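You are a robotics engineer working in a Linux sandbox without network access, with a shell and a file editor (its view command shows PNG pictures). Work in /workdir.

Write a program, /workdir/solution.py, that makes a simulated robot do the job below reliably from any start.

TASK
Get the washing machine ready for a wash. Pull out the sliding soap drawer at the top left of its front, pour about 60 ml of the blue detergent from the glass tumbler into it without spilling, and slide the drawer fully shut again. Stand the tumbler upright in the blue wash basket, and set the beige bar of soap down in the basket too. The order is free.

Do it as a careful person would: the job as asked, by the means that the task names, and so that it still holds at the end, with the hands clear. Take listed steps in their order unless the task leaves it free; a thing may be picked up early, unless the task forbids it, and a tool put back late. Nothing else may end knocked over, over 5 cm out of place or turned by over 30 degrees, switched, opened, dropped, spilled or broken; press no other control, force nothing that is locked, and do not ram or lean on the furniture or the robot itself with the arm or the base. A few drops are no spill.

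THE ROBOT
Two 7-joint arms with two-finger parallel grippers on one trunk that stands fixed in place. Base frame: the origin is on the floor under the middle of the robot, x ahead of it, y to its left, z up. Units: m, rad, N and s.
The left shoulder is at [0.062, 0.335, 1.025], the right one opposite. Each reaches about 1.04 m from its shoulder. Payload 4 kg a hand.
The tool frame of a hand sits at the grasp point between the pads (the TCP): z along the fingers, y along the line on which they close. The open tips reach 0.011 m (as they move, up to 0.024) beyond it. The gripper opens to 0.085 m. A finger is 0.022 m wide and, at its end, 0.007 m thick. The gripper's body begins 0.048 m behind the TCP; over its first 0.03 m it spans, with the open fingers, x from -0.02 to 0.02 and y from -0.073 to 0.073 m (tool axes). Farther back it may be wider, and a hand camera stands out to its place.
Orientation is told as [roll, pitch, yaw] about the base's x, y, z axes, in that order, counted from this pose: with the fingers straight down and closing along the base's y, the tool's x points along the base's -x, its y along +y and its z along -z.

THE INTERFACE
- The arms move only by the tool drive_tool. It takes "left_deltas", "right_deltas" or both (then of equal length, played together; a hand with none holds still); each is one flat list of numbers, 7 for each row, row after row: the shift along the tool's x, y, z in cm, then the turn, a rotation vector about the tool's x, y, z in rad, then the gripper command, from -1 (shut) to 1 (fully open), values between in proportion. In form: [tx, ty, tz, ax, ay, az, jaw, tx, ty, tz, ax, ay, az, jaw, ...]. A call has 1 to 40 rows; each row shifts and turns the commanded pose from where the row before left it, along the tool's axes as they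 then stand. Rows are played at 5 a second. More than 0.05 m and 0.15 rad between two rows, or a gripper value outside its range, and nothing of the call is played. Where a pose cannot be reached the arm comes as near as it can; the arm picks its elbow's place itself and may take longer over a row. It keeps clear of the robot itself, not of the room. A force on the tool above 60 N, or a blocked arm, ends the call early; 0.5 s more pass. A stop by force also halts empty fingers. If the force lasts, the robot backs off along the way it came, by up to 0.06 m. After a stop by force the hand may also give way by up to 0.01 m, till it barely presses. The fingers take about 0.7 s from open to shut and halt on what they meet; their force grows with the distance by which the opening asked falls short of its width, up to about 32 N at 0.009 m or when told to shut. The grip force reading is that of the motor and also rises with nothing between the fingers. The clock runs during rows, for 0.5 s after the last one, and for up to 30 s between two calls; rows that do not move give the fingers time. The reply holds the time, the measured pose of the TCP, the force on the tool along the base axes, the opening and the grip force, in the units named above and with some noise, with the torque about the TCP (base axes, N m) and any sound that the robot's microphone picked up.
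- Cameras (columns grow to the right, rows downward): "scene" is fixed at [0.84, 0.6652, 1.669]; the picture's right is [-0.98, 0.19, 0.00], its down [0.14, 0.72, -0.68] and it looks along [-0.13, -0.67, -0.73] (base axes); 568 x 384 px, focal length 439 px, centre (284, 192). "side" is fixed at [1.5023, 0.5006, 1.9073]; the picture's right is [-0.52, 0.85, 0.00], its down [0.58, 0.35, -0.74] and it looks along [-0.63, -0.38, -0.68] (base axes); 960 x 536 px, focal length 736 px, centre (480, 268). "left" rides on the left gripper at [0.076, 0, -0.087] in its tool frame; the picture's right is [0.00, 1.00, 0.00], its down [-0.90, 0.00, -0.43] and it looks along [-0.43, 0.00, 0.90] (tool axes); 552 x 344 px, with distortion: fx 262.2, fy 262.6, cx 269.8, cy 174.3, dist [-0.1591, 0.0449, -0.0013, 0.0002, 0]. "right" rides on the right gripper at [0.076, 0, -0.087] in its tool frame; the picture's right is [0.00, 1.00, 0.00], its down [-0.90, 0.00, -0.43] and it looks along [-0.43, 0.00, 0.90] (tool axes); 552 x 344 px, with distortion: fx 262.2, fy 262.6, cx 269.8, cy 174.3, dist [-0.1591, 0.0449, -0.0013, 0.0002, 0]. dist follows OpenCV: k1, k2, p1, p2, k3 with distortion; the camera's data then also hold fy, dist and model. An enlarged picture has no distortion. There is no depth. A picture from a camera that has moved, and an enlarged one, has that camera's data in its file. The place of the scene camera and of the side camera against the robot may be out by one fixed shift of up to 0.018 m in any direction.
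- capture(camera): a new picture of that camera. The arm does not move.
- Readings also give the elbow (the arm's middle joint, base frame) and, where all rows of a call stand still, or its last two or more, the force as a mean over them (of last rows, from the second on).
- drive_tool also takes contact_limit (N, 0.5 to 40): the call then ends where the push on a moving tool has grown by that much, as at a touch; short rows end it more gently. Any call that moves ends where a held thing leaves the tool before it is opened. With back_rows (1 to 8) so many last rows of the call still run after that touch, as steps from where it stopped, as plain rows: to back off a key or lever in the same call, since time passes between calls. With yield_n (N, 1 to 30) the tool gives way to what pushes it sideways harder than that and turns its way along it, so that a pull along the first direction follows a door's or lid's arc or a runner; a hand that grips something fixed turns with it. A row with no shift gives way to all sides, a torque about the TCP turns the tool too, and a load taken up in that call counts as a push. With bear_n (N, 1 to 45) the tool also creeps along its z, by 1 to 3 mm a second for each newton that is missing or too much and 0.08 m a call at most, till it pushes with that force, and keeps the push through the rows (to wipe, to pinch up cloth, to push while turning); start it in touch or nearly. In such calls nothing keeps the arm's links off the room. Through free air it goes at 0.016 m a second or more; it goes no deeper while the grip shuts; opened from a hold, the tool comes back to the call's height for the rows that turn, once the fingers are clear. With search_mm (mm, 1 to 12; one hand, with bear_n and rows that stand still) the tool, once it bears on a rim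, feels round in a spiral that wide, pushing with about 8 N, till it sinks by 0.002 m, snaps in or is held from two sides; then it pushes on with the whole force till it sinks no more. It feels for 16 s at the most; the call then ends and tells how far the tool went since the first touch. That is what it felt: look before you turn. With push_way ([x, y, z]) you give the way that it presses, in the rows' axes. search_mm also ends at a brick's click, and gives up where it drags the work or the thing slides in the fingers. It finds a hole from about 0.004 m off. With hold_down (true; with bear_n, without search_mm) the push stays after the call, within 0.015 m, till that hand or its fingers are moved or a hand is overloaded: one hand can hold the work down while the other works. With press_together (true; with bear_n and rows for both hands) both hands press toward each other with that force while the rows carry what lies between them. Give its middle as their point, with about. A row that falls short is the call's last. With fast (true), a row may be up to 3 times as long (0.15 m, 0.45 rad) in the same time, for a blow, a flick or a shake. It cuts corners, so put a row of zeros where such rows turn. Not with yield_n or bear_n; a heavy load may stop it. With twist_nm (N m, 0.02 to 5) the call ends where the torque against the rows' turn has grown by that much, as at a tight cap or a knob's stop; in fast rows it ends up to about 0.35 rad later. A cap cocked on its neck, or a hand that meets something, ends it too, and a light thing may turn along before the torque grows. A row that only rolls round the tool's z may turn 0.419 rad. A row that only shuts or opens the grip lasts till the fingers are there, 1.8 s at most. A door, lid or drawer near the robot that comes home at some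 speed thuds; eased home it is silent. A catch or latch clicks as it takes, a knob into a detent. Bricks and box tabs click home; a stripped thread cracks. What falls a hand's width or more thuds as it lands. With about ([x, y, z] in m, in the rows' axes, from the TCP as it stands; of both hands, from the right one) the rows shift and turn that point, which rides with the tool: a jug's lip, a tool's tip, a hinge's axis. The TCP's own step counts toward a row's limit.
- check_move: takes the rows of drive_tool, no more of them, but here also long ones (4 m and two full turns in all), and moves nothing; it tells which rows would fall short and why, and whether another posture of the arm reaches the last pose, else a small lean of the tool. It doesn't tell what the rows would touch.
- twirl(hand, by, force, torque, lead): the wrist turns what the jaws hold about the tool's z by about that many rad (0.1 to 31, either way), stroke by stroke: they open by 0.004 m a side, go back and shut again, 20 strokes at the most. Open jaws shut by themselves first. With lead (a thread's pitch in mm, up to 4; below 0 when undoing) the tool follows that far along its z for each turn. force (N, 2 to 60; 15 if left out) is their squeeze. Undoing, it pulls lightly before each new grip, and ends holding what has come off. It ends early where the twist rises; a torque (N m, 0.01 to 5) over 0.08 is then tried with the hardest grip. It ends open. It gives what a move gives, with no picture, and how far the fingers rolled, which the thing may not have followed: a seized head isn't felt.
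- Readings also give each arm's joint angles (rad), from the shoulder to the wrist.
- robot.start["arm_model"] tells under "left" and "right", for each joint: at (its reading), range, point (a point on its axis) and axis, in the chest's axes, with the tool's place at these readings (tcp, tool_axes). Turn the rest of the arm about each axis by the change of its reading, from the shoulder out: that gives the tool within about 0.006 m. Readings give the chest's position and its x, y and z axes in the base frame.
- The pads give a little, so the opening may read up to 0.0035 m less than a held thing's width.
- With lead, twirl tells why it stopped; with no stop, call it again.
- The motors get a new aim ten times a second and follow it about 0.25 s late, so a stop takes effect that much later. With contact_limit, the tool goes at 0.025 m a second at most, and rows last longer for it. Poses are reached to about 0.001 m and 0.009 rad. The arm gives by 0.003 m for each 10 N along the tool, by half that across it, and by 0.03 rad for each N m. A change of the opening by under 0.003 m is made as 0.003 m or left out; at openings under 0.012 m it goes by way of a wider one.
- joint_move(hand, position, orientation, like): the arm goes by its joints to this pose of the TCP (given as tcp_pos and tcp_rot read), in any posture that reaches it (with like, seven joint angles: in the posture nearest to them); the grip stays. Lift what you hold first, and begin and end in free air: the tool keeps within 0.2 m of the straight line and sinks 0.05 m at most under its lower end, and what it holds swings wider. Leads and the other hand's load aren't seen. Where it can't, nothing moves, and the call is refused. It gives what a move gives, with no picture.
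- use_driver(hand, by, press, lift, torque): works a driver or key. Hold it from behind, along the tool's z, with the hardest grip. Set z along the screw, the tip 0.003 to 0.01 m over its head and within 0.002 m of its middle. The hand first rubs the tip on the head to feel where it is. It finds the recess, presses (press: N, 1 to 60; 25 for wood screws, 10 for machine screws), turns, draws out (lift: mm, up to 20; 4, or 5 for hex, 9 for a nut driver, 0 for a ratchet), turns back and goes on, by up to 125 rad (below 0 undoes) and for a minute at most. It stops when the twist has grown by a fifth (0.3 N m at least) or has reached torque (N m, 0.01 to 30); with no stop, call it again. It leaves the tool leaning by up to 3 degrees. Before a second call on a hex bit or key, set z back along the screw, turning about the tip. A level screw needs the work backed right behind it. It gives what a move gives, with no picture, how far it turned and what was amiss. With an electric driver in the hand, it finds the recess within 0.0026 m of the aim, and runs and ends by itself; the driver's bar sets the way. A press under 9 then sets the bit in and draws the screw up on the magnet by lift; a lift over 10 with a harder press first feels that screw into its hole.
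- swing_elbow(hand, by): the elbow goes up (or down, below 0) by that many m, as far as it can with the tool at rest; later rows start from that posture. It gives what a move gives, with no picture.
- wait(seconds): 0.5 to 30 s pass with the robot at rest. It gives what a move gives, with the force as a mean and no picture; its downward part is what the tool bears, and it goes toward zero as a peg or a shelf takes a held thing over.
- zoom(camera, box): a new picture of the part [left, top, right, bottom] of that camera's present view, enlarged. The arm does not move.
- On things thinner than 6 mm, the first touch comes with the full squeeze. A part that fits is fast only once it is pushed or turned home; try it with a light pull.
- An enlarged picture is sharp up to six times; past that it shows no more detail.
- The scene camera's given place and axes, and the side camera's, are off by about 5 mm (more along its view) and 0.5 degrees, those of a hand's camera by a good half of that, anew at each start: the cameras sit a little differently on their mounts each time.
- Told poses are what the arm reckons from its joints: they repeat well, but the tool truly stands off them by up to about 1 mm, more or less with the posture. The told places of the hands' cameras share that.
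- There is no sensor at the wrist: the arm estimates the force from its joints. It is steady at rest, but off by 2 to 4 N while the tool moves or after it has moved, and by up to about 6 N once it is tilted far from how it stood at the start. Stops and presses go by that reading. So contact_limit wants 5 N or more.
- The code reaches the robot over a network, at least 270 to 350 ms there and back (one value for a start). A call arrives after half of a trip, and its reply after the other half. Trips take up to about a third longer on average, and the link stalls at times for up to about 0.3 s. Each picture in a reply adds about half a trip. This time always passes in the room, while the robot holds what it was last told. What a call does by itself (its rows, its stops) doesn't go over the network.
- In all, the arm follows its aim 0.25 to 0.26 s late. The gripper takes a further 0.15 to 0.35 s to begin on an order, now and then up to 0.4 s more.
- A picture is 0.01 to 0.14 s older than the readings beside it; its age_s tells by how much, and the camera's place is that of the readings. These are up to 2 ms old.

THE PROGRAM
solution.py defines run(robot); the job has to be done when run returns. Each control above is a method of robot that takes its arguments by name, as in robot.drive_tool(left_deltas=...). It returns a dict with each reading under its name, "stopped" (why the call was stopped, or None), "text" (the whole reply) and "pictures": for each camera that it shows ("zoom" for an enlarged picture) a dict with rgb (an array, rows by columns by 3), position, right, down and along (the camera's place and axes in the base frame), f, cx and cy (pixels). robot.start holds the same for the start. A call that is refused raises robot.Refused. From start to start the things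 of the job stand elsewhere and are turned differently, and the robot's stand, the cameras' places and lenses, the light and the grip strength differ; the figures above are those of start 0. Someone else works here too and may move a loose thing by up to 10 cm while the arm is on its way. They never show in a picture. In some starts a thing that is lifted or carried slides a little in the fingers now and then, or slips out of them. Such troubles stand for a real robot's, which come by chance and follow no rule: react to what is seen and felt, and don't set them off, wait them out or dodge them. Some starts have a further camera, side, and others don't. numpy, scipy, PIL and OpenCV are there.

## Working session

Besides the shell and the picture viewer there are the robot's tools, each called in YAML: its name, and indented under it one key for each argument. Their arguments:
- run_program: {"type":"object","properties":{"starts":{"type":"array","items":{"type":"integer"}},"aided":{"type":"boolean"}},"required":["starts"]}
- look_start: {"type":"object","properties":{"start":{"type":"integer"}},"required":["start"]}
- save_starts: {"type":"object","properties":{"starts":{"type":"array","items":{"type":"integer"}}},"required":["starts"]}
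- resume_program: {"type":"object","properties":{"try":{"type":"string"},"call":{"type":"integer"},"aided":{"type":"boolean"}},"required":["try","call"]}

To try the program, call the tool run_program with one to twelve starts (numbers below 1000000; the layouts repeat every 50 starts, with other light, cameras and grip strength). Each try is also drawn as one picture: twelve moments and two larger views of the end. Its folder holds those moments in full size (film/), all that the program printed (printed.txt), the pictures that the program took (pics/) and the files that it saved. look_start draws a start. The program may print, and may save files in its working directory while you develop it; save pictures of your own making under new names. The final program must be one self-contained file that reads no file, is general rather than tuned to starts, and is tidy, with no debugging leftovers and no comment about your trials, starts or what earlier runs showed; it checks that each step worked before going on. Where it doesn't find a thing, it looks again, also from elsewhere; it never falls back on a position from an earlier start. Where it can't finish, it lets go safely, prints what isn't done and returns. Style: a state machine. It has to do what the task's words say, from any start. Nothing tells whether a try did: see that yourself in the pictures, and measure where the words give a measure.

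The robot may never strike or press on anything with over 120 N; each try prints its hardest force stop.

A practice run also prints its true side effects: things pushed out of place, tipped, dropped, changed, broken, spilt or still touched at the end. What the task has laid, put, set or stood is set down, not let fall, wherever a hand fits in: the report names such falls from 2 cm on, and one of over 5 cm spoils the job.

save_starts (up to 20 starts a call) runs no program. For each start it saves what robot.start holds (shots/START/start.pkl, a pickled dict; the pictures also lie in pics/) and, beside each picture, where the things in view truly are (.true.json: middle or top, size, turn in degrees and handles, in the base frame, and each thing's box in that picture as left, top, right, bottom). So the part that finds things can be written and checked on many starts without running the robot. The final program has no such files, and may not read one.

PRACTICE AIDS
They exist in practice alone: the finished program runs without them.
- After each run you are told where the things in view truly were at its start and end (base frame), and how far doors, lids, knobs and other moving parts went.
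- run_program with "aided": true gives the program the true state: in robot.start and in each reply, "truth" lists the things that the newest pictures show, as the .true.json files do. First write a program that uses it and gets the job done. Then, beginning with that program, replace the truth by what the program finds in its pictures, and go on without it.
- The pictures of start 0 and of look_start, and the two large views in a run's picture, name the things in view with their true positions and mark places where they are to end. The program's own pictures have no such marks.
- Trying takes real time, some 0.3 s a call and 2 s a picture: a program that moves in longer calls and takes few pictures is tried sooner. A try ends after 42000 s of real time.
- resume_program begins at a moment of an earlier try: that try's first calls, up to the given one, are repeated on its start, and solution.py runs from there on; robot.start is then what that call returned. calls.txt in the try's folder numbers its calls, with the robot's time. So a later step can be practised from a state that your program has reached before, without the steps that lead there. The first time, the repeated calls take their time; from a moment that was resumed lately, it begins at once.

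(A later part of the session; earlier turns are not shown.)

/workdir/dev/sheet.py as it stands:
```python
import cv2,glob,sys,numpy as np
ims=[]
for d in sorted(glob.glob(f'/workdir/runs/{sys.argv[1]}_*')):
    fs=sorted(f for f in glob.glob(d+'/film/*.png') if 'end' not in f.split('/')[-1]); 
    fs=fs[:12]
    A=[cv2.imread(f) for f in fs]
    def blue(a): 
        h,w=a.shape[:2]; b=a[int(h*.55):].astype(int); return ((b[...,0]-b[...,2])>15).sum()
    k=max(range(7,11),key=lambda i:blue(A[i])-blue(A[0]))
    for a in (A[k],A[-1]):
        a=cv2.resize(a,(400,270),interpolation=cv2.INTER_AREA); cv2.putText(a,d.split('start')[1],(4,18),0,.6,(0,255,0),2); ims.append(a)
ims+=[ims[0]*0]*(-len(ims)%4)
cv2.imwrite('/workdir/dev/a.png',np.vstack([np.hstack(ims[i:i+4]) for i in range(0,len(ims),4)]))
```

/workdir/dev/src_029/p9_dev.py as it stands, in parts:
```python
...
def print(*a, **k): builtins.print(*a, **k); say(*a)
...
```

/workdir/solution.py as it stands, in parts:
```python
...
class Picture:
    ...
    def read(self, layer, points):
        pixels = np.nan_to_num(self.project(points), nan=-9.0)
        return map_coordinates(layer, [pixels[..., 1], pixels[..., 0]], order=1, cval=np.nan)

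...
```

run_program:
  starts: [154,156,157,158,159,160,161,162,163,164,165,166]

```text
start 154: the program ran to its end; ended at 388 s after 164 calls; force stops 0; side effects: none; picture: runs/031_start154/film.png
truly, at the start (base frame, m): washing machine soap drawer middle [0.836, 0.134, 0.77], slid to 0.0 (shut 0.0, open 0.2); detergent tumbler middle [0.86, 0.091, 0.895], turned 17.0 degrees; wash basket middle [0.985, -0.181, 0.905], turned 38.0 degrees; laundry soap middle [0.575, -0.115, 0.87], turned -101.0 degrees; washing machine start button middle [0.466, -0.119, 0.76], slid to -0.0 (shut 0.0, open 0.002); washing machine power button middle [0.54, -0.045, 0.76], slid to -0.0 (shut 0.0, open 0.002); red pepper middle [0.434, -0.366, 0.815], turned -135.0 degrees
truly, at the end (base frame, m): washing machine soap drawer middle [0.836, 0.134, 0.77], slid to -0.0 (shut 0.0, open 0.2); detergent tumbler middle [1.034, -0.163, 0.899], turned 14.0 degrees; wash basket middle [0.985, -0.181, 0.905], turned 38.0 degrees; laundry soap middle [0.989, -0.231, 0.874], turned 165.0 degrees; pepper roaster lid middle [0.323, -0.662, 0.938], turned to -0.0 degrees (shut 0.0, open 100.0); pepper roaster dial middle [0.228, -0.567, 0.838], turned to 0.0 degrees (shut 0.0, open 180.0); pepper roaster middle [0.345, -0.684, 0.861], turned -135.0 degrees; red pepper middle [0.434, -0.366, 0.815], turned -135.0 degrees
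truly, parts that move: washing machine soap drawer slides from 0 (shut) to 200 (open) mm: 0 at the start, 0 to 169.8 on the way, -0 at the end; washing machine start button slides from 0 (shut) to 2 (open) mm: -0 at the start, -0 to -0 on the way, -0 at the end; washing machine power button slides from 0 (shut) to 2 (open) mm: -0 at the start, -0 to -0 on the way, -0 at the end; pepper roaster lid turns from 0 (shut) to 100 (open) degrees: -0 at the start, -0 to -0 on the way, -0 at the end; pepper roaster dial turns from 0 (shut) to 180 (open) degrees: 0 at the start, 0 to 0 on the way, 0 at the end; washing machine program dial turns from 0 (shut) to 315 (open) degrees: -0 at the start, -0 to -0 on the way, -0 at the end; washing machine door turns from 0 (shut) to 130 (open) degrees: 0 at the start, 0 to 0 on the way, 0 at the end
100 ml in the tumbler, 0 ml poured
43 ml in the tumbler, 57 ml poured

start 156: the program ran to its end; ended at 367 s after 152 calls; force stops 0; side effects: none; picture: runs/031_start156/film.png
truly, at the start (base frame, m): washing machine soap drawer middle [0.836, 0.133, 0.77], slid to 0.0 (shut 0.0, open 0.2); detergent tumbler middle [0.845, 0.09, 0.895], turned -151.0 degrees; wash basket middle [0.832, -0.32, 0.905], turned -130.0 degrees; laundry soap middle [0.57, -0.074, 0.87], turned -23.0 degrees; washing machine start button middle [0.466, -0.119, 0.76], slid to -0.0 (shut 0.0, open 0.002); red pepper middle [0.434, -0.366, 0.815], turned -135.0 degrees; washing machine power button middle [0.54, -0.045, 0.76], slid to -0.0 (shut 0.0, open 0.002)
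truly, at the end (base frame, m): washing machine soap drawer middle [0.836, 0.133, 0.77], slid to -0.0 (shut 0.0, open 0.2); detergent tumbler middle [0.932, -0.288, 0.899], turned 171.0 degrees; wash basket middle [0.832, -0.32, 0.905], turned -130.0 degrees; laundry soap middle [0.831, -0.372, 0.874], turned -25.0 degrees; pepper roaster lid middle [0.323, -0.662, 0.938], turned to -0.0 degrees (shut 0.0, open 100.0); pepper roaster dial middle [0.228, -0.567, 0.838], turned to 0.0 degrees (shut 0.0, open 180.0); pepper roaster middle [0.345, -0.684, 0.861], turned -135.0 degrees; red pepper middle [0.434, -0.366, 0.815], turned -135.0 degrees
truly, parts that move: washing machine soap drawer slides from 0 (shut) to 200 (open) mm: 0 at the start, 0 to 168.1 on the way, -0 at the end; washing machine start button slides from 0 (shut) to 2 (open) mm: -0 at the start, -0 to -0 on the way, -0 at the end; washing machine power button slides from 0 (shut) to 2 (open) mm: -0 at the start, -0 to -0 on the way, -0 at the end; pepper roaster lid turns from 0 (shut) to 100 (open) degrees: -0 at the start, -0 to -0 on the way, -0 at the end; pepper roaster dial turns from 0 (shut) to 180 (open) degrees: 0 at the start, 0 to 0 on the way, 0 at the end; washing machine program dial turns from 0 (shut) to 315 (open) degrees: -0 at the start, -0 to -0 on the way, -0 at the end; washing machine door turns from 0 (shut) to 130 (open) degrees: 0 at the start, 0 to 0 on the way, 0 at the end
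81 ml in the tumbler, 0 ml poured
21 ml in the tumbler, 60 ml poured

start 157: the program ran to its end; ended at 422 s after 169 calls; force stops 0; side effects: none; picture: runs/031_start157/film.png
truly, at the start (base frame, m): washing machine soap drawer middle [0.685, -0.497, 0.77], slid to 0.0 (shut 0.0, open 0.2); detergent tumbler middle [0.661, -0.556, 0.895], turned 55.0 degrees; wash basket middle [0.622, -0.821, 0.905], turned 0.0 degrees; laundry soap middle [0.337, -0.47, 0.87], turned -90.0 degrees; washing machine program dial middle [0.505, -0.406, 0.776], turned to -0.0 degrees (shut 0.0, open 315.0); washing machine power button middle [0.35, -0.414, 0.76], slid to -0.0 (shut 0.0, open 0.002); washing machine start button middle [0.245, -0.414, 0.76], slid to -0.0 (shut 0.0, open 0.002)
truly, at the end (base frame, m): washing machine soap drawer middle [0.685, -0.497, 0.77], slid to -0.0 (shut 0.0, open 0.2); detergent tumbler middle [0.605, -0.879, 0.899], turned 36.0 degrees; wash basket middle [0.622, -0.821, 0.905], turned 0.0 degrees; laundry soap middle [0.606, -0.796, 0.874], turned -170.0 degrees; pepper roaster lid middle [-0.24, -0.696, 0.938], turned to -0.0 degrees (shut 0.0, open 100.0); red pepper middle [0.048, -0.566, 0.815], turned 180.0 degrees; pepper roaster dial middle [-0.24, -0.562, 0.838], turned to 0.0 degrees (shut 0.0, open 180.0); pepper roaster middle [-0.24, -0.728, 0.861], turned 180.0 degrees
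truly, parts that move: washing machine soap drawer slides from 0 (shut) to 200 (open) mm: 0 at the start, 0 to 170 on the way, -0 at the end; washing machine program dial turns from 0 (shut) to 315 (open) degrees: -0 at the start, -0 to -0 on the way, -0 at the end; washing machine power button slides from 0 (shut) to 2 (open) mm: -0 at the start, -0 to -0 on the way, -0 at the end; washing machine start button slides from 0 (shut) to 2 (open) mm: -0 at the start, -0 to -0 on the way, -0 at the end; pepper roaster lid turns from 0 (shut) to 100 (open) degrees: -0 at the start, -0 to -0 on the way, -0 at the end; pepper roaster dial turns from 0 (shut) to 180 (open) degrees: 0 at the start, 0 to 0 on the way, 0 at the end; washing machine door turns from 0 (shut) to 130 (open) degrees: 0 at the start, 0 to 0 on the way, 0 at the end; boiler tap turns from 0 (shut) to 90 (open) degrees: 0 at the start, 0 to 0 on the way, 0 at the end
100 ml in the tumbler, 0 ml poured
36 ml in the tumbler, 64 ml poured

start 158: the program ran to its end; ended at 342 s after 141 calls; force stops 0; side effects: none; picture: runs/031_start158/film.png
truly, at the start (base frame, m): washing machine soap drawer middle [0.836, 0.134, 0.77], slid to 0.0 (shut 0.0, open 0.2); detergent tumbler middle [0.849, 0.11, 0.895], turned 7.0 degrees; wash basket middle [0.817, -0.245, 0.905], turned 76.0 degrees; laundry soap middle [0.569, -0.113, 0.87], turned 126.0 degrees; washing machine start button middle [0.466, -0.119, 0.76], slid to -0.0 (shut 0.0, open 0.002)
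truly, at the end (base frame, m): washing machine soap drawer middle [0.836, 0.134, 0.77], slid to -0.0 (shut 0.0, open 0.2); detergent tumbler middle [0.859, -0.193, 0.899], turned 19.0 degrees; wash basket middle [0.817, -0.245, 0.905], turned 76.0 degrees; laundry soap middle [0.833, -0.293, 0.874], turned 175.0 degrees; pepper roaster lid middle [0.323, -0.662, 0.938], turned to -0.0 degrees (shut 0.0, open 100.0); pepper roaster dial middle [0.228, -0.567, 0.838], turned to 0.0 degrees (shut 0.0, open 180.0); pepper roaster middle [0.345, -0.684, 0.861], turned -135.0 degrees; red pepper middle [0.434, -0.366, 0.815], turned -135.0 degrees
truly, parts that move: washing machine soap drawer slides from 0 (shut) to 200 (open) mm: 0 at the start, 0 to 169.2 on the way, -0 at the end; washing machine start button slides from 0 (shut) to 2 (open) mm: -0 at the start, -0 to -0 on the way, -0 at the end; pepper roaster lid turns from 0 (shut) to 100 (open) degrees: -0 at the start, -0 to -0 on the way, -0 at the end; pepper roaster dial turns from 0 (shut) to 180 (open) degrees: 0 at the start, 0 to 0 on the way, 0 at the end; washing machine program dial turns from 0 (shut) to 315 (open) degrees: -0 at the start, -0 to -0 on the way, -0 at the end; washing machine door turns from 0 (shut) to 130 (open) degrees: 0 at the start, 0 to 0 on the way, 0 at the end
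95 ml in the tumbler, 0 ml poured
31 ml in the tumbler, 64 ml poured

start 159: the program ran to its end; ended at 371 s after 149 calls; force stops 0; side effects: none; picture: runs/031_start159/film.png
truly, at the start (base frame, m): washing machine soap drawer middle [0.872, 0.098, 0.77], slid to 0.0 (shut 0.0, open 0.2); detergent tumbler middle [0.923, 0.08, 0.895], turned 92.0 degrees; wash basket middle [0.838, -0.35, 0.905], turned -116.0 degrees; laundry soap middle [0.602, -0.139, 0.87], turned -95.0 degrees
truly, at the end (base frame, m): washing machine soap drawer middle [0.872, 0.098, 0.77], slid to -0.0 (shut 0.0, open 0.2); detergent tumbler middle [0.895, -0.294, 0.899], turned 70.0 degrees; wash basket middle [0.838, -0.35, 0.905], turned -116.0 degrees; laundry soap middle [0.835, -0.438, 0.874], turned 125.0 degrees; pepper roaster lid middle [0.358, -0.697, 0.938], turned to -0.0 degrees (shut 0.0, open 100.0); pepper roaster dial middle [0.263, -0.602, 0.838], turned to 0.0 degrees (shut 0.0, open 180.0); pepper roaster middle [0.38, -0.72, 0.861], turned -135.0 degrees
truly, parts that move: washing machine soap drawer slides from 0 (shut) to 200 (open) mm: 0 at the start, 0 to 168.6 on the way, -0 at the end; pepper roaster lid turns from 0 (shut) to 100 (open) degrees: -0 at the start, -0 to -0 on the way, -0 at the end; pepper roaster dial turns from 0 (shut) to 180 (open) degrees: 0 at the start, 0 to 0 on the way, 0 at the end; washing machine program dial turns from 0 (shut) to 315 (open) degrees: -0 at the start, -0 to -0 on the way, -0 at the end; washing machine power button slides from 0 (shut) to 2 (open) mm: -0 at the start, -0 to -0 on the way, -0 at the end; washing machine start button slides from 0 (shut) to 2 (open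) mm: -0 at the start, -0 to -0 on the way, -0 at the end; washing machine door turns from 0 (shut) to 130 (open) degrees: 0 at the start, 0 to 0 on the way, 0 at the end
86 ml in the tumbler, 0 ml poured
25 ml in the tumbler, 61 ml poured

start 160: the program ran to its end; ended at 358 s after 151 calls; force stops 0; side effects: none; picture: runs/031_start160/film.png
truly, at the start (base frame, m): washing machine soap drawer middle [0.836, 0.134, 0.77], slid to 0.0 (shut 0.0, open 0.2); detergent tumbler middle [0.848, 0.094, 0.895], turned 33.0 degrees; wash basket middle [0.874, -0.254, 0.905], turned 20.0 degrees; laundry soap middle [0.588, -0.131, 0.87], turned -96.0 degrees; washing machine start button middle [0.466, -0.119, 0.76], slid to -0.0 (shut 0.0, open 0.002)
truly, at the end (base frame, m): washing machine soap drawer middle [0.836, 0.134, 0.77], slid to -0.0 (shut 0.0, open 0.2); detergent tumbler middle [0.92, -0.276, 0.899], turned 31.0 degrees; wash basket middle [0.874, -0.254, 0.905], turned 20.0 degrees; laundry soap middle [0.868, -0.224, 0.874], turned -144.0 degrees; pepper roaster lid middle [0.323, -0.662, 0.938], turned to -0.0 degrees (shut 0.0, open 100.0); pepper roaster dial middle [0.228, -0.567, 0.838], turned to 0.0 degrees (shut 0.0, open 180.0); pepper roaster middle [0.345, -0.684, 0.861], turned -135.0 degrees; red pepper middle [0.434, -0.366, 0.815], turned -135.0 degrees
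truly, parts that move: washing machine soap drawer slides from 0 (shut) to 200 (open) mm: 0 at the start, 0 to 169 on the way, -0 at the end; washing machine start button slides from 0 (shut) to 2 (open) mm: -0 at the start, -0 to -0 on the way, -0 at the end; pepper roaster lid turns from 0 (shut) to 100 (open) degrees: -0 at the start, -0 to -0 on the way, -0 at the end; pepper roaster dial turns from 0 (shut) to 180 (open) degrees: 0 at the start, 0 to 0 on the way, 0 at the end; washing machine program dial turns from 0 (shut) to 315 (open) degrees: -0 at the start, -0 to -0 on the way, -0 at the end; washing machine door turns from 0 (shut) to 130 (open) degrees: 0 at the start, 0 to 0 on the way, 0 at the end
83 ml in the tumbler, 0 ml poured
21 ml in the tumbler, 62 ml poured

start 161: the program ran to its end; ended at 381 s after 159 calls; force stops 0; side effects: none; picture: runs/031_start161/film.png
truly, at the start (base frame, m): washing machine soap drawer middle [0.836, 0.133, 0.77], slid to 0.0 (shut 0.0, open 0.2); detergent tumbler middle [0.864, 0.122, 0.895], turned -44.0 degrees; wash basket middle [0.955, -0.11, 0.905], turned 39.0 degrees; laundry soap middle [0.59, -0.131, 0.87], turned 103.0 degrees; washing machine start button middle [0.466, -0.119, 0.76], slid to -0.0 (shut 0.0, open 0.002); washing machine power button middle [0.54, -0.045, 0.76], slid to -0.0 (shut 0.0, open 0.002); red pepper middle [0.434, -0.366, 0.815], turned -135.0 degrees
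truly, at the end (base frame, m): washing machine soap drawer middle [0.836, 0.133, 0.77], slid to -0.0 (shut 0.0, open 0.2); detergent tumbler middle [0.992, -0.081, 0.899], turned -56.0 degrees; wash basket middle [0.955, -0.11, 0.905], turned 39.0 degrees; laundry soap middle [0.957, -0.148, 0.874], turned 175.0 degrees; pepper roaster lid middle [0.323, -0.662, 0.938], turned to -0.0 degrees (shut 0.0, open 100.0); pepper roaster dial middle [0.228, -0.567, 0.838], turned to 0.0 degrees (shut 0.0, open 180.0); pepper roaster middle [0.345, -0.684, 0.861], turned -135.0 degrees; extractor switch middle [0.456, -0.908, 1.29], turned to 0.0 degrees (shut 0.0, open 90.0); red pepper middle [0.434, -0.366, 0.815], turned -135.0 degrees
truly, parts that move: washing machine soap drawer slides from 0 (shut) to 200 (open) mm: 0 at the start, 0 to 169 on the way, -0 at the end; washing machine start button slides from 0 (shut) to 2 (open) mm: -0 at the start, -0 to -0 on the way, -0 at the end; washing machine power button slides from 0 (shut) to 2 (open) mm: -0 at the start, -0 to -0 on the way, -0 at the end; pepper roaster lid turns from 0 (shut) to 100 (open) degrees: -0 at the start, -0 to -0 on the way, -0 at the end; pepper roaster dial turns from 0 (shut) to 180 (open) degrees: 0 at the start, 0 to 0 on the way, 0 at the end; extractor switch turns from 0 (shut) to 90 (open) degrees: 0 at the start, 0 to 0 on the way, 0 at the end; washing machine program dial turns from 0 (shut) to 315 (open) degrees: -0 at the start, -0 to -0 on the way, -0 at the end; washing machine door turns from 0 (shut) to 130 (open) degrees: 0 at the start, 0 to 0 on the way, 0 at the end
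95 ml in the tumbler, 0 ml poured
34 ml in the tumbler, 60 ml poured

start 162: the program ran to its end; ended at 422 s after 177 calls; force stops 0; side effects: none; picture: runs/031_start162/film.png
truly, at the start (base frame, m): washing machine soap drawer middle [0.836, 0.133, 0.77], slid to 0.0 (shut 0.0, open 0.2); detergent tumbler middle [0.888, 0.076, 0.895], turned -145.0 degrees; wash basket middle [0.802, -0.283, 0.905], turned 128.0 degrees; laundry soap middle [0.587, -0.106, 0.87], turned 5.0 degrees; red pepper middle [0.434, -0.366, 0.815], turned -135.0 degrees; washing machine start button middle [0.466, -0.119, 0.76], slid to -0.0 (shut 0.0, open 0.002); washing machine power button middle [0.54, -0.045, 0.76], slid to -0.0 (shut 0.0, open 0.002); washing machine program dial middle [0.644, 0.07, 0.776], turned to -0.0 degrees (shut 0.0, open 315.0)
truly, at the end (base frame, m): washing machine soap drawer middle [0.836, 0.133, 0.77], slid to -0.0 (shut 0.0, open 0.2); detergent tumbler middle [0.878, -0.298, 0.899], turned -164.0 degrees; wash basket middle [0.802, -0.283, 0.905], turned 128.0 degrees; laundry soap middle [0.764, -0.253, 0.874], turned -5.0 degrees; pepper roaster lid middle [0.323, -0.662, 0.938], turned to -0.0 degrees (shut 0.0, open 100.0); pepper roaster dial middle [0.228, -0.567, 0.838], turned to 0.0 degrees (shut 0.0, open 180.0); pepper roaster middle [0.345, -0.684, 0.861], turned -135.0 degrees; red pepper middle [0.434, -0.366, 0.815], turned -135.0 degrees
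truly, parts that move: washing machine soap drawer slides from 0 (shut) to 200 (open) mm: 0 at the start, 0 to 167.9 on the way, -0 at the end; washing machine start button slides from 0 (shut) to 2 (open) mm: -0 at the start, -0 to -0 on the way, -0 at the end; washing machine power button slides from 0 (shut) to 2 (open) mm: -0 at the start, -0 to -0 on the way, -0 at the end; washing machine program dial turns from 0 (shut) to 315 (open) degrees: -0 at the start, -0 to -0 on the way, -0 at the end; pepper roaster lid turns from 0 (shut) to 100 (open) degrees: -0 at the start, -0 to -0 on the way, -0 at the end; pepper roaster dial turns from 0 (shut) to 180 (open) degrees: 0 at the start, 0 to 0 on the way, 0 at the end; washing machine door turns from 0 (shut) to 130 (open) degrees: 0 at the start, 0 to 0 on the way, 0 at the end
89 ml in the tumbler, 0 ml poured
pour: the tumbler has slid in the fingers
26 ml in the tumbler, 63 ml poured

start 163: the program ran to its end; ended at 359 s after 147 calls; force stops 0; side effects: none; picture: runs/031_start163/film.png
truly, at the start (base frame, m): washing machine soap drawer middle [0.836, 0.133, 0.77], slid to 0.0 (shut 0.0, open 0.2); detergent tumbler middle [0.885, 0.078, 0.895], turned -132.0 degrees; wash basket middle [0.864, -0.27, 0.905], turned -132.0 degrees; laundry soap middle [0.598, -0.125, 0.87], turned -32.0 degrees; washing machine start button middle [0.466, -0.119, 0.76], slid to -0.0 (shut 0.0, open 0.002); washing machine program dial middle [0.644, 0.07, 0.776], turned to -0.0 degrees (shut 0.0, open 315.0)
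truly, at the end (base frame, m): washing machine soap drawer middle [0.836, 0.133, 0.77], slid to -0.0 (shut 0.0, open 0.2); detergent tumbler middle [0.935, -0.232, 0.899], turned -119.0 degrees; wash basket middle [0.864, -0.27, 0.905], turned -132.0 degrees; laundry soap middle [0.857, -0.325, 0.874], turned -4.0 degrees; pepper roaster lid middle [0.323, -0.662, 0.938], turned to -0.0 degrees (shut 0.0, open 100.0); pepper roaster dial middle [0.228, -0.567, 0.838], turned to 0.0 degrees (shut 0.0, open 180.0); pepper roaster middle [0.345, -0.684, 0.861], turned -135.0 degrees; red pepper middle [0.434, -0.366, 0.815], turned -135.0 degrees
truly, parts that move: washing machine soap drawer slides from 0 (shut) to 200 (open) mm: 0 at the start, 0 to 170.1 on the way, -0 at the end; washing machine start button slides from 0 (shut) to 2 (open) mm: -0 at the start, -0 to -0 on the way, -0 at the end; washing machine program dial turns from 0 (shut) to 315 (open) degrees: -0 at the start, -0 to -0 on the way, -0 at the end; pepper roaster lid turns from 0 (shut) to 100 (open) degrees: -0 at the start, -0 to -0 on the way, -0 at the end; pepper roaster dial turns from 0 (shut) to 180 (open) degrees: 0 at the start, 0 to 0 on the way, 0 at the end; washing machine door turns from 0 (shut) to 130 (open) degrees: 0 at the start, 0 to 0 on the way, 0 at the end; washing machine power button slides from 0 (shut) to 2 (open) mm: -0 at the start, -0 to -0 on the way, -0 at the end
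75 ml in the tumbler, 0 ml poured
14 ml in the tumbler, 61 ml poured

start 164: the program ran to its end; ended at 328 s after 128 calls; force stops 0; side effects: none; picture: runs/031_start164/film.png
truly, at the start (base frame, m): washing machine soap drawer middle [0.686, -0.547, 0.77], slid to 0.0 (shut 0.0, open 0.2); detergent tumbler middle [0.687, -0.58, 0.895], turned -6.0 degrees; wash basket middle [0.598, -0.832, 0.905], turned -35.0 degrees; laundry soap middle [0.337, -0.52, 0.87], turned -90.0 degrees
truly, at the end (base frame, m): washing machine soap drawer middle [0.686, -0.547, 0.77], slid to -0.0 (shut 0.0, open 0.2); detergent tumbler middle [0.64, -0.93, 0.899], turned -9.0 degrees; wash basket middle [0.598, -0.832, 0.905], turned -35.0 degrees; laundry soap middle [0.562, -0.807, 0.874], turned 91.0 degrees; pepper roaster lid middle [-0.24, -0.746, 0.938], turned to -0.0 degrees (shut 0.0, open 100.0); red pepper middle [0.048, -0.616, 0.815], turned 180.0 degrees; pepper roaster dial middle [-0.24, -0.612, 0.838], turned to 0.0 degrees (shut 0.0, open 180.0); pepper roaster middle [-0.24, -0.778, 0.861], turned -180.0 degrees
truly, parts that move: washing machine soap drawer slides from 0 (shut) to 200 (open) mm: 0 at the start, 0 to 169.1 on the way, -0 at the end; washing machine start button slides from 0 (shut) to 2 (open) mm: -0 at the start, -0 to -0 on the way, -0 at the end; washing machine power button slides from 0 (shut) to 2 (open) mm: -0 at the start, -0 to -0 on the way, -0 at the end; pepper roaster lid turns from 0 (shut) to 100 (open) degrees: -0 at the start, -0 to -0 on the way, -0 at the end; pepper roaster dial turns from 0 (shut) to 180 (open) degrees: 0 at the start, 0 to 0 on the way, 0 at the end; washing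 machine program dial turns from 0 (shut) to 315 (open) degrees: -0 at the start, -0 to -0 on the way, -0 at the end; washing machine door turns from 0 (shut) to 130 (open) degrees: 0 at the start, 0 to 0 on the way, 0 at the end; cold tap turns from 0 (shut) to 85 (open) degrees: 0 at the start, 0 to 0 on the way, 0 at the end
79 ml in the tumbler, 0 ml poured
20 ml in the tumbler, 58 ml poured

start 165: the program ran to its end; ended at 364 s after 149 calls; force stops 0; side effects: none; picture: runs/031_start165/film.png
truly, at the start (base frame, m): washing machine soap drawer middle [0.836, 0.134, 0.77], slid to 0.0 (shut 0.0, open 0.2); detergent tumbler middle [0.845, 0.082, 0.895], turned -108.0 degrees; wash basket middle [0.851, -0.311, 0.905], turned -120.0 degrees; laundry soap middle [0.584, -0.08, 0.87], turned -30.0 degrees; washing machine start button middle [0.466, -0.119, 0.76], slid to -0.0 (shut 0.0, open 0.002); red pepper middle [0.434, -0.366, 0.815], turned -135.0 degrees
truly, at the end (base frame, m): washing machine soap drawer middle [0.836, 0.134, 0.77], slid to 0.0 (shut 0.0, open 0.2); detergent tumbler middle [0.931, -0.249, 0.899], turned -132.0 degrees; wash basket middle [0.851, -0.311, 0.905], turned -120.0 degrees; laundry soap middle [0.854, -0.359, 0.874], turned -15.0 degrees; pepper roaster lid middle [0.323, -0.662, 0.938], turned to -0.0 degrees (shut 0.0, open 100.0); pepper roaster dial middle [0.228, -0.567, 0.838], turned to 0.0 degrees (shut 0.0, open 180.0); pepper roaster middle [0.345, -0.684, 0.861], turned -135.0 degrees; red pepper middle [0.434, -0.366, 0.815], turned -135.0 degrees
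truly, parts that move: washing machine soap drawer slides from 0 (shut) to 200 (open) mm: 0 at the start, 0 to 170.2 on the way, 0 at the end; washing machine start button slides from 0 (shut) to 2 (open) mm: -0 at the start, -0 to -0 on the way, -0 at the end; pepper roaster lid turns from 0 (shut) to 100 (open) degrees: -0 at the start, -0 to -0 on the way, -0 at the end; pepper roaster dial turns from 0 (shut) to 180 (open) degrees: 0 at the start, 0 to 0 on the way, 0 at the end; washing machine program dial turns from 0 (shut) to 315 (open) degrees: -0 at the start, -0 to -0 on the way, -0 at the end; washing machine power button slides from 0 (shut) to 2 (open) mm: -0 at the start, -0 to -0 on the way, -0 at the end; washing machine door turns from 0 (shut) to 130 (open) degrees: 0 at the start, 0 to 0 on the way, 0 at the end
98 ml in the tumbler, 0 ml poured
37 ml in the tumbler, 61 ml poured

start 166: the program ran to its end; ended at 355 s after 146 calls; force stops 0; side effects: none; picture: runs/031_start166/film.png
truly, at the start (base frame, m): washing machine soap drawer middle [0.836, 0.134, 0.77], slid to 0.0 (shut 0.0, open 0.2); detergent tumbler middle [0.897, 0.105, 0.895], turned -32.0 degrees; wash basket middle [0.972, -0.105, 0.905], turned -137.0 degrees; laundry soap middle [0.611, -0.127, 0.87], turned 78.0 degrees; washing machine start button middle [0.466, -0.119, 0.76], slid to -0.0 (shut 0.0, open 0.002); red pepper middle [0.434, -0.366, 0.815], turned -135.0 degrees
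truly, at the end (base frame, m): washing machine soap drawer middle [0.836, 0.134, 0.77], slid to -0.0 (shut 0.0, open 0.2); detergent tumbler middle [0.907, -0.124, 0.899], turned -56.0 degrees; wash basket middle [0.972, -0.105, 0.905], turned -137.0 degrees; laundry soap middle [0.99, -0.1, 0.874], turned 15.0 degrees; pepper roaster lid middle [0.323, -0.662, 0.938], turned to -0.0 degrees (shut 0.0, open 100.0); pepper roaster dial middle [0.228, -0.567, 0.838], turned to 0.0 degrees (shut 0.0, open 180.0); pepper roaster middle [0.345, -0.684, 0.861], turned -135.0 degrees; red pepper middle [0.434, -0.366, 0.815], turned -135.0 degrees
truly, parts that move: washing machine soap drawer slides from 0 (shut) to 200 (open) mm: 0 at the start, 0 to 168.7 on the way, -0 at the end; washing machine start button slides from 0 (shut) to 2 (open) mm: -0 at the start, -0 to -0 on the way, -0 at the end; pepper roaster lid turns from 0 (shut) to 100 (open) degrees: -0 at the start, -0 to -0 on the way, -0 at the end; pepper roaster dial turns from 0 (shut) to 180 (open) degrees: 0 at the start, 0 to 0 on the way, 0 at the end; washing machine program dial turns from 0 (shut) to 315 (open) degrees: -0 at the start, -0 to -0 on the way, -0 at the end; washing machine power button slides from 0 (shut) to 2 (open) mm: -0 at the start, -0 to -0 on the way, -0 at the end; washing machine door turns from 0 (shut) to 130 (open) degrees: 0 at the start, 0 to 0 on the way, 0 at the end
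85 ml in the tumbler, 0 ml poured
23 ml in the tumbler, 62 ml poured
```

```bash
cd /workdir && cp solution.py dev/final_031.py && rm -rf dev/src_031 && cp -r src dev/src_031 && python dev/sheet.py 031 && cmp solution.py runs/031_start166/solution.py && echo same && grep -nE "open\(|pickle|DEBUG|truth|imwrite|time\.sleep|start [0-9]|trial|earlier" solution.py; grep -n "^import\|^from" solution.py; grep -n "#" solution.py | grep -v "# ---" | cut -c1-170; python - <<'E'
import ast,re
s=open('/workdir/solution.py').read(); t=ast.parse(s)
names=[n.name for n in ast.walk(t) if isinstance(n,(ast.FunctionDef,ast.ClassDef))]+[x.id for n in t.body if isinstance(n,ast.Assign) for tg in n.targets for x in ast.walk(tg) if isinstance(x,ast.Name)]
print('unused:',[n for n in names if len(re.findall(r'\b'+n+r'\b',s))<2])
E
```

```text
same
11:import itertools
12:from collections import Counter
13:from types import SimpleNamespace
15:import cv2
16:import numpy as np
17:from scipy.ndimage import map_coordinates
18:from scipy.optimize import brentq
19:from scipy.spatial.transform import Rotation
24:# The machine, in its own frame.
31:# The loose things.
33:BASKET_RIM, BASKET_BASE = (0.171, 0.131), (0.152, 0.113)    # half sizes
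36:TUMBLER_RADII = (0.026, 0.0325)                             # outside, at foot and rim
37:RIM_RADIUS = 0.0308                                         # of the dark ring as which the rim shows
40:ML_PER_M3 = 0.835e6     # the tumbler holds less than the space that the detergent seems to fill
41:LIP_HEAD = 0.0028       # detergent stops running while it still stands this far over the lip
42:SLID_LEAN = 3 * DEG     # a tumbler that has slid a little between the fingers leans this much towards its lip
44:# The hand.
46:HANDLE_GAP = 0.055      # the opening with which the fingers go round the handle
47:SOAP_SQUEEZE = 0.0055   # shutting this far under the soap's width holds it and does not crack it
272:    # Keep-out boxes (low corner, high corner) in the machine's frame.
273:    ROOM = [((TOP_X[0], TOP_Y[0], 0), (TOP_X[1], TOP_Y[1], TOP)),       # the machine
274:            ((-0.008, -0.215, 0.75), (0.03, -0.16, 0.805)),             # its dial
275:            ((-0.035, -0.43, 0), (0.03, 0.05, 0.675)),                  # its door
276:            ((0.58, -2, 0), (2, 2, 3)),                                 # the wall
277:            ((0.27, -2, 1.39), (1, 0.02, 3)),                           # the wall cupboard
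278:            ((0.22, 0.22, 0.85), (1, 2, 3)),                            # heater and taps
279:            ((-0.03, 0.16, 0), (1, 2, 0.89)),                           # the sink
280:            ((0.03, -2, 0), (1, -0.5, 0.85)),                           # the side table
281:            ((0.08, -2, 0), (1, -0.74, 1.05))]                          # what stands on it
282:    # The robot's own beam, column, mast and arm bases, and all behind it, in the base frame.
347:    DOWN = np.diag([-1.0, 1.0, -1.0])       # the tool's axes at orientation [0, 0, 0]
356:        self.rest = {}      # the posture in which each arm waits while the other works
357:        self.sounds = ""    # what has been heard during moves
637:        shade = 0.6 * np.minimum(self.light, 0)         # shadows on the white top are warm, too
1413:    # The goals in their order, each with the number of troubles after which it is passed over.
1415:    PATIENCE = 9        # troubles with one goal after which the job is given up
1416:    MOVED = 0.012       # a thing that is found this far from its place needs a new plan
1423:        self.camera = inv(self.mover.pose("left")) @ first["left"].pose     # in the tool frame
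1425:        self.hand = None        # the hand that is away from its rest
1426:        self.held = None        # the thing in that hand, and how it is held
1427:        self.way_out = []       # poses through which that hand gets clear
1429:        self.vain_views = []    # places from which a search saw nothing
1433:        self.firm_tilt = None   # the tilt of the last pour, if the tumbler sat firm through it
1569:        for slack in 0.004 * np.arange(1, 6):       # each view reads a little differently, so ask less each time
1898:        grip = turn("z", -np.arctan2(grip[1, 2], grip[0, 2])) @ grip       # a held thing heads as the fingers do
unused: []
```

View /workdir/dev/a.png

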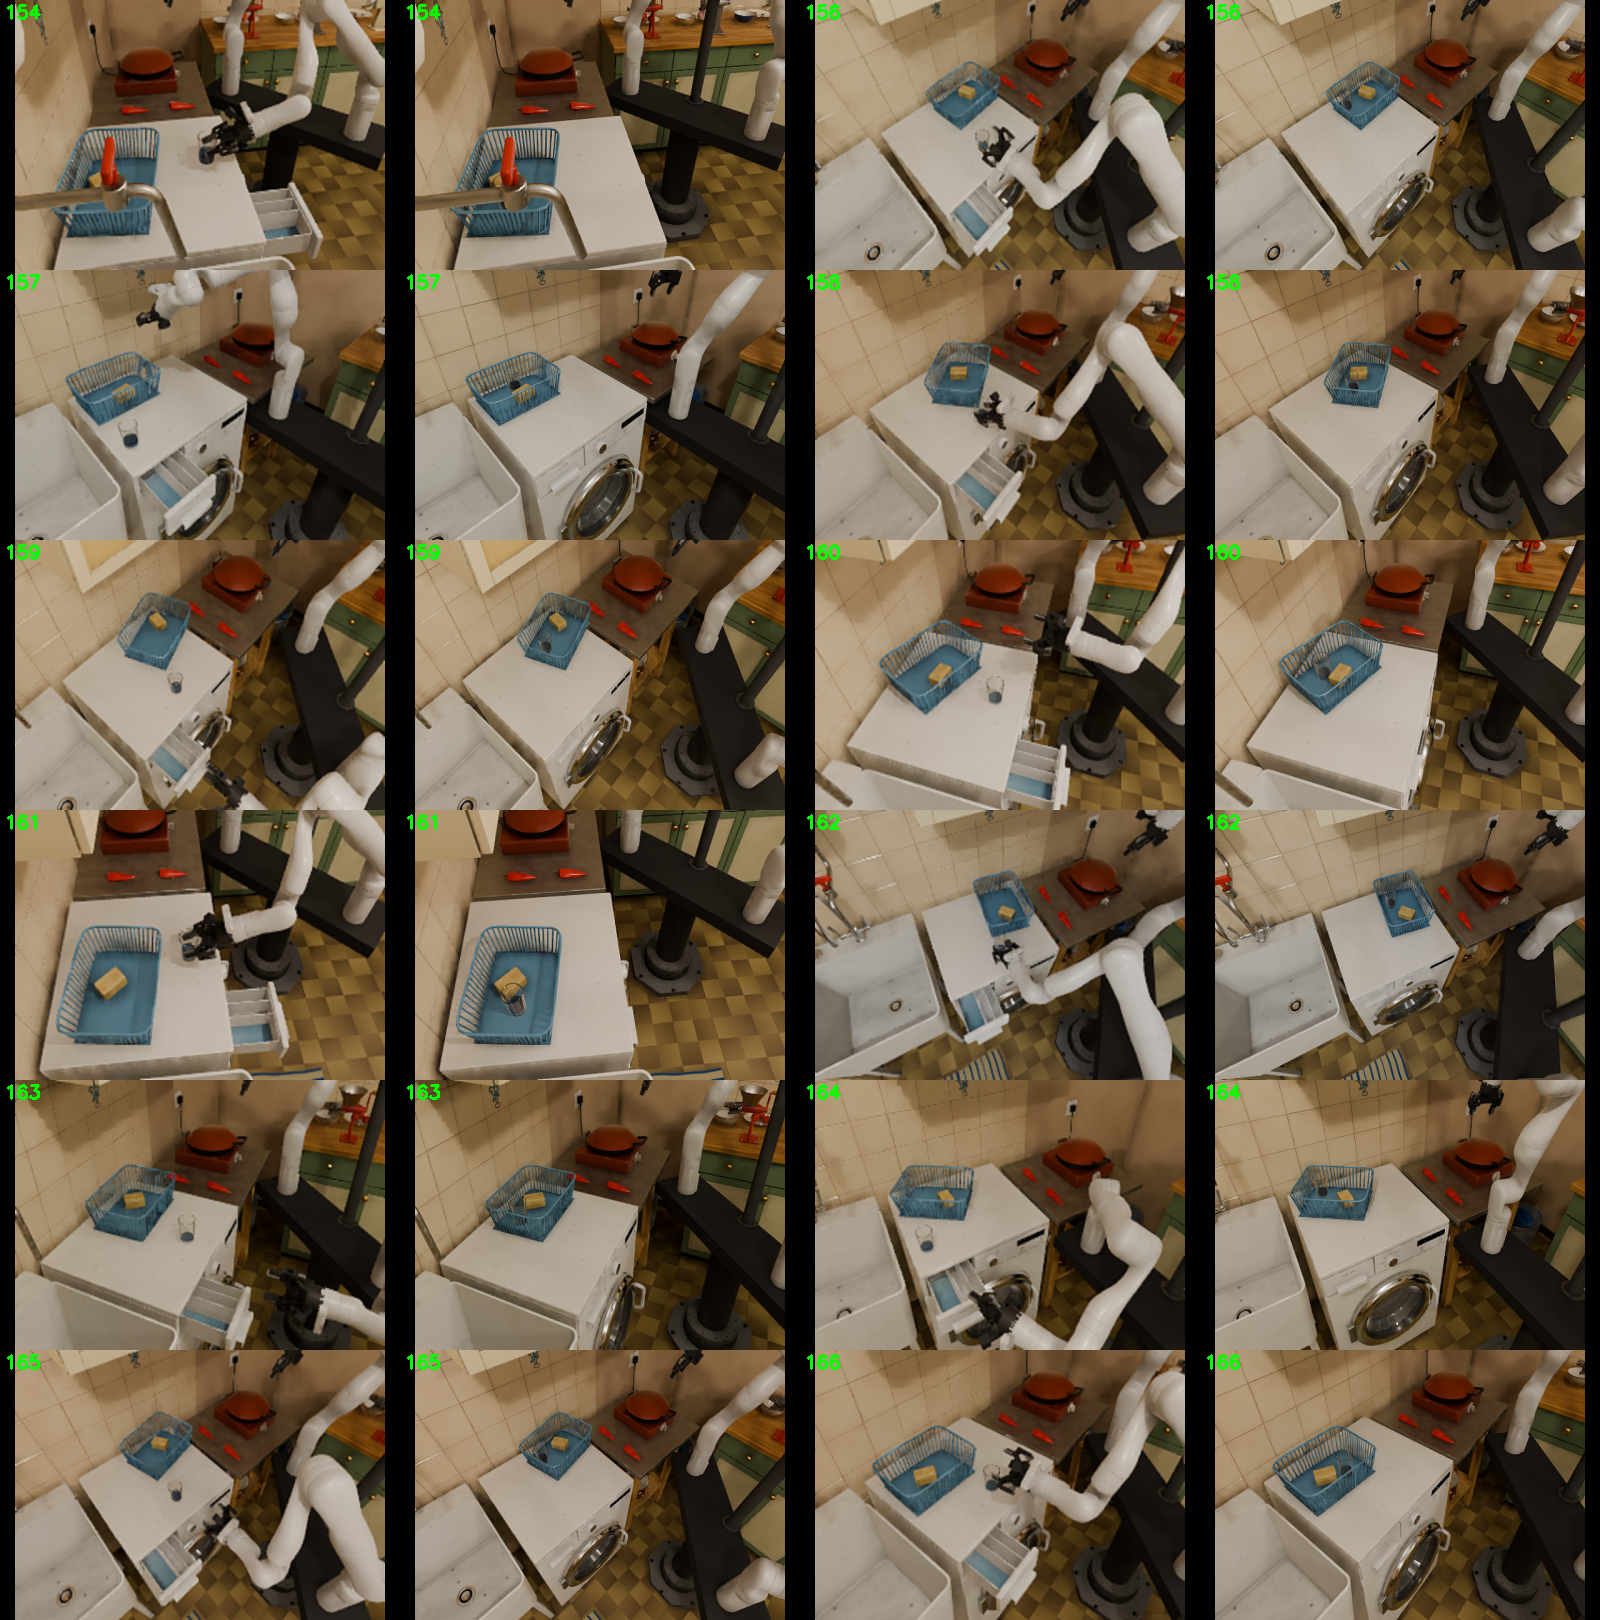

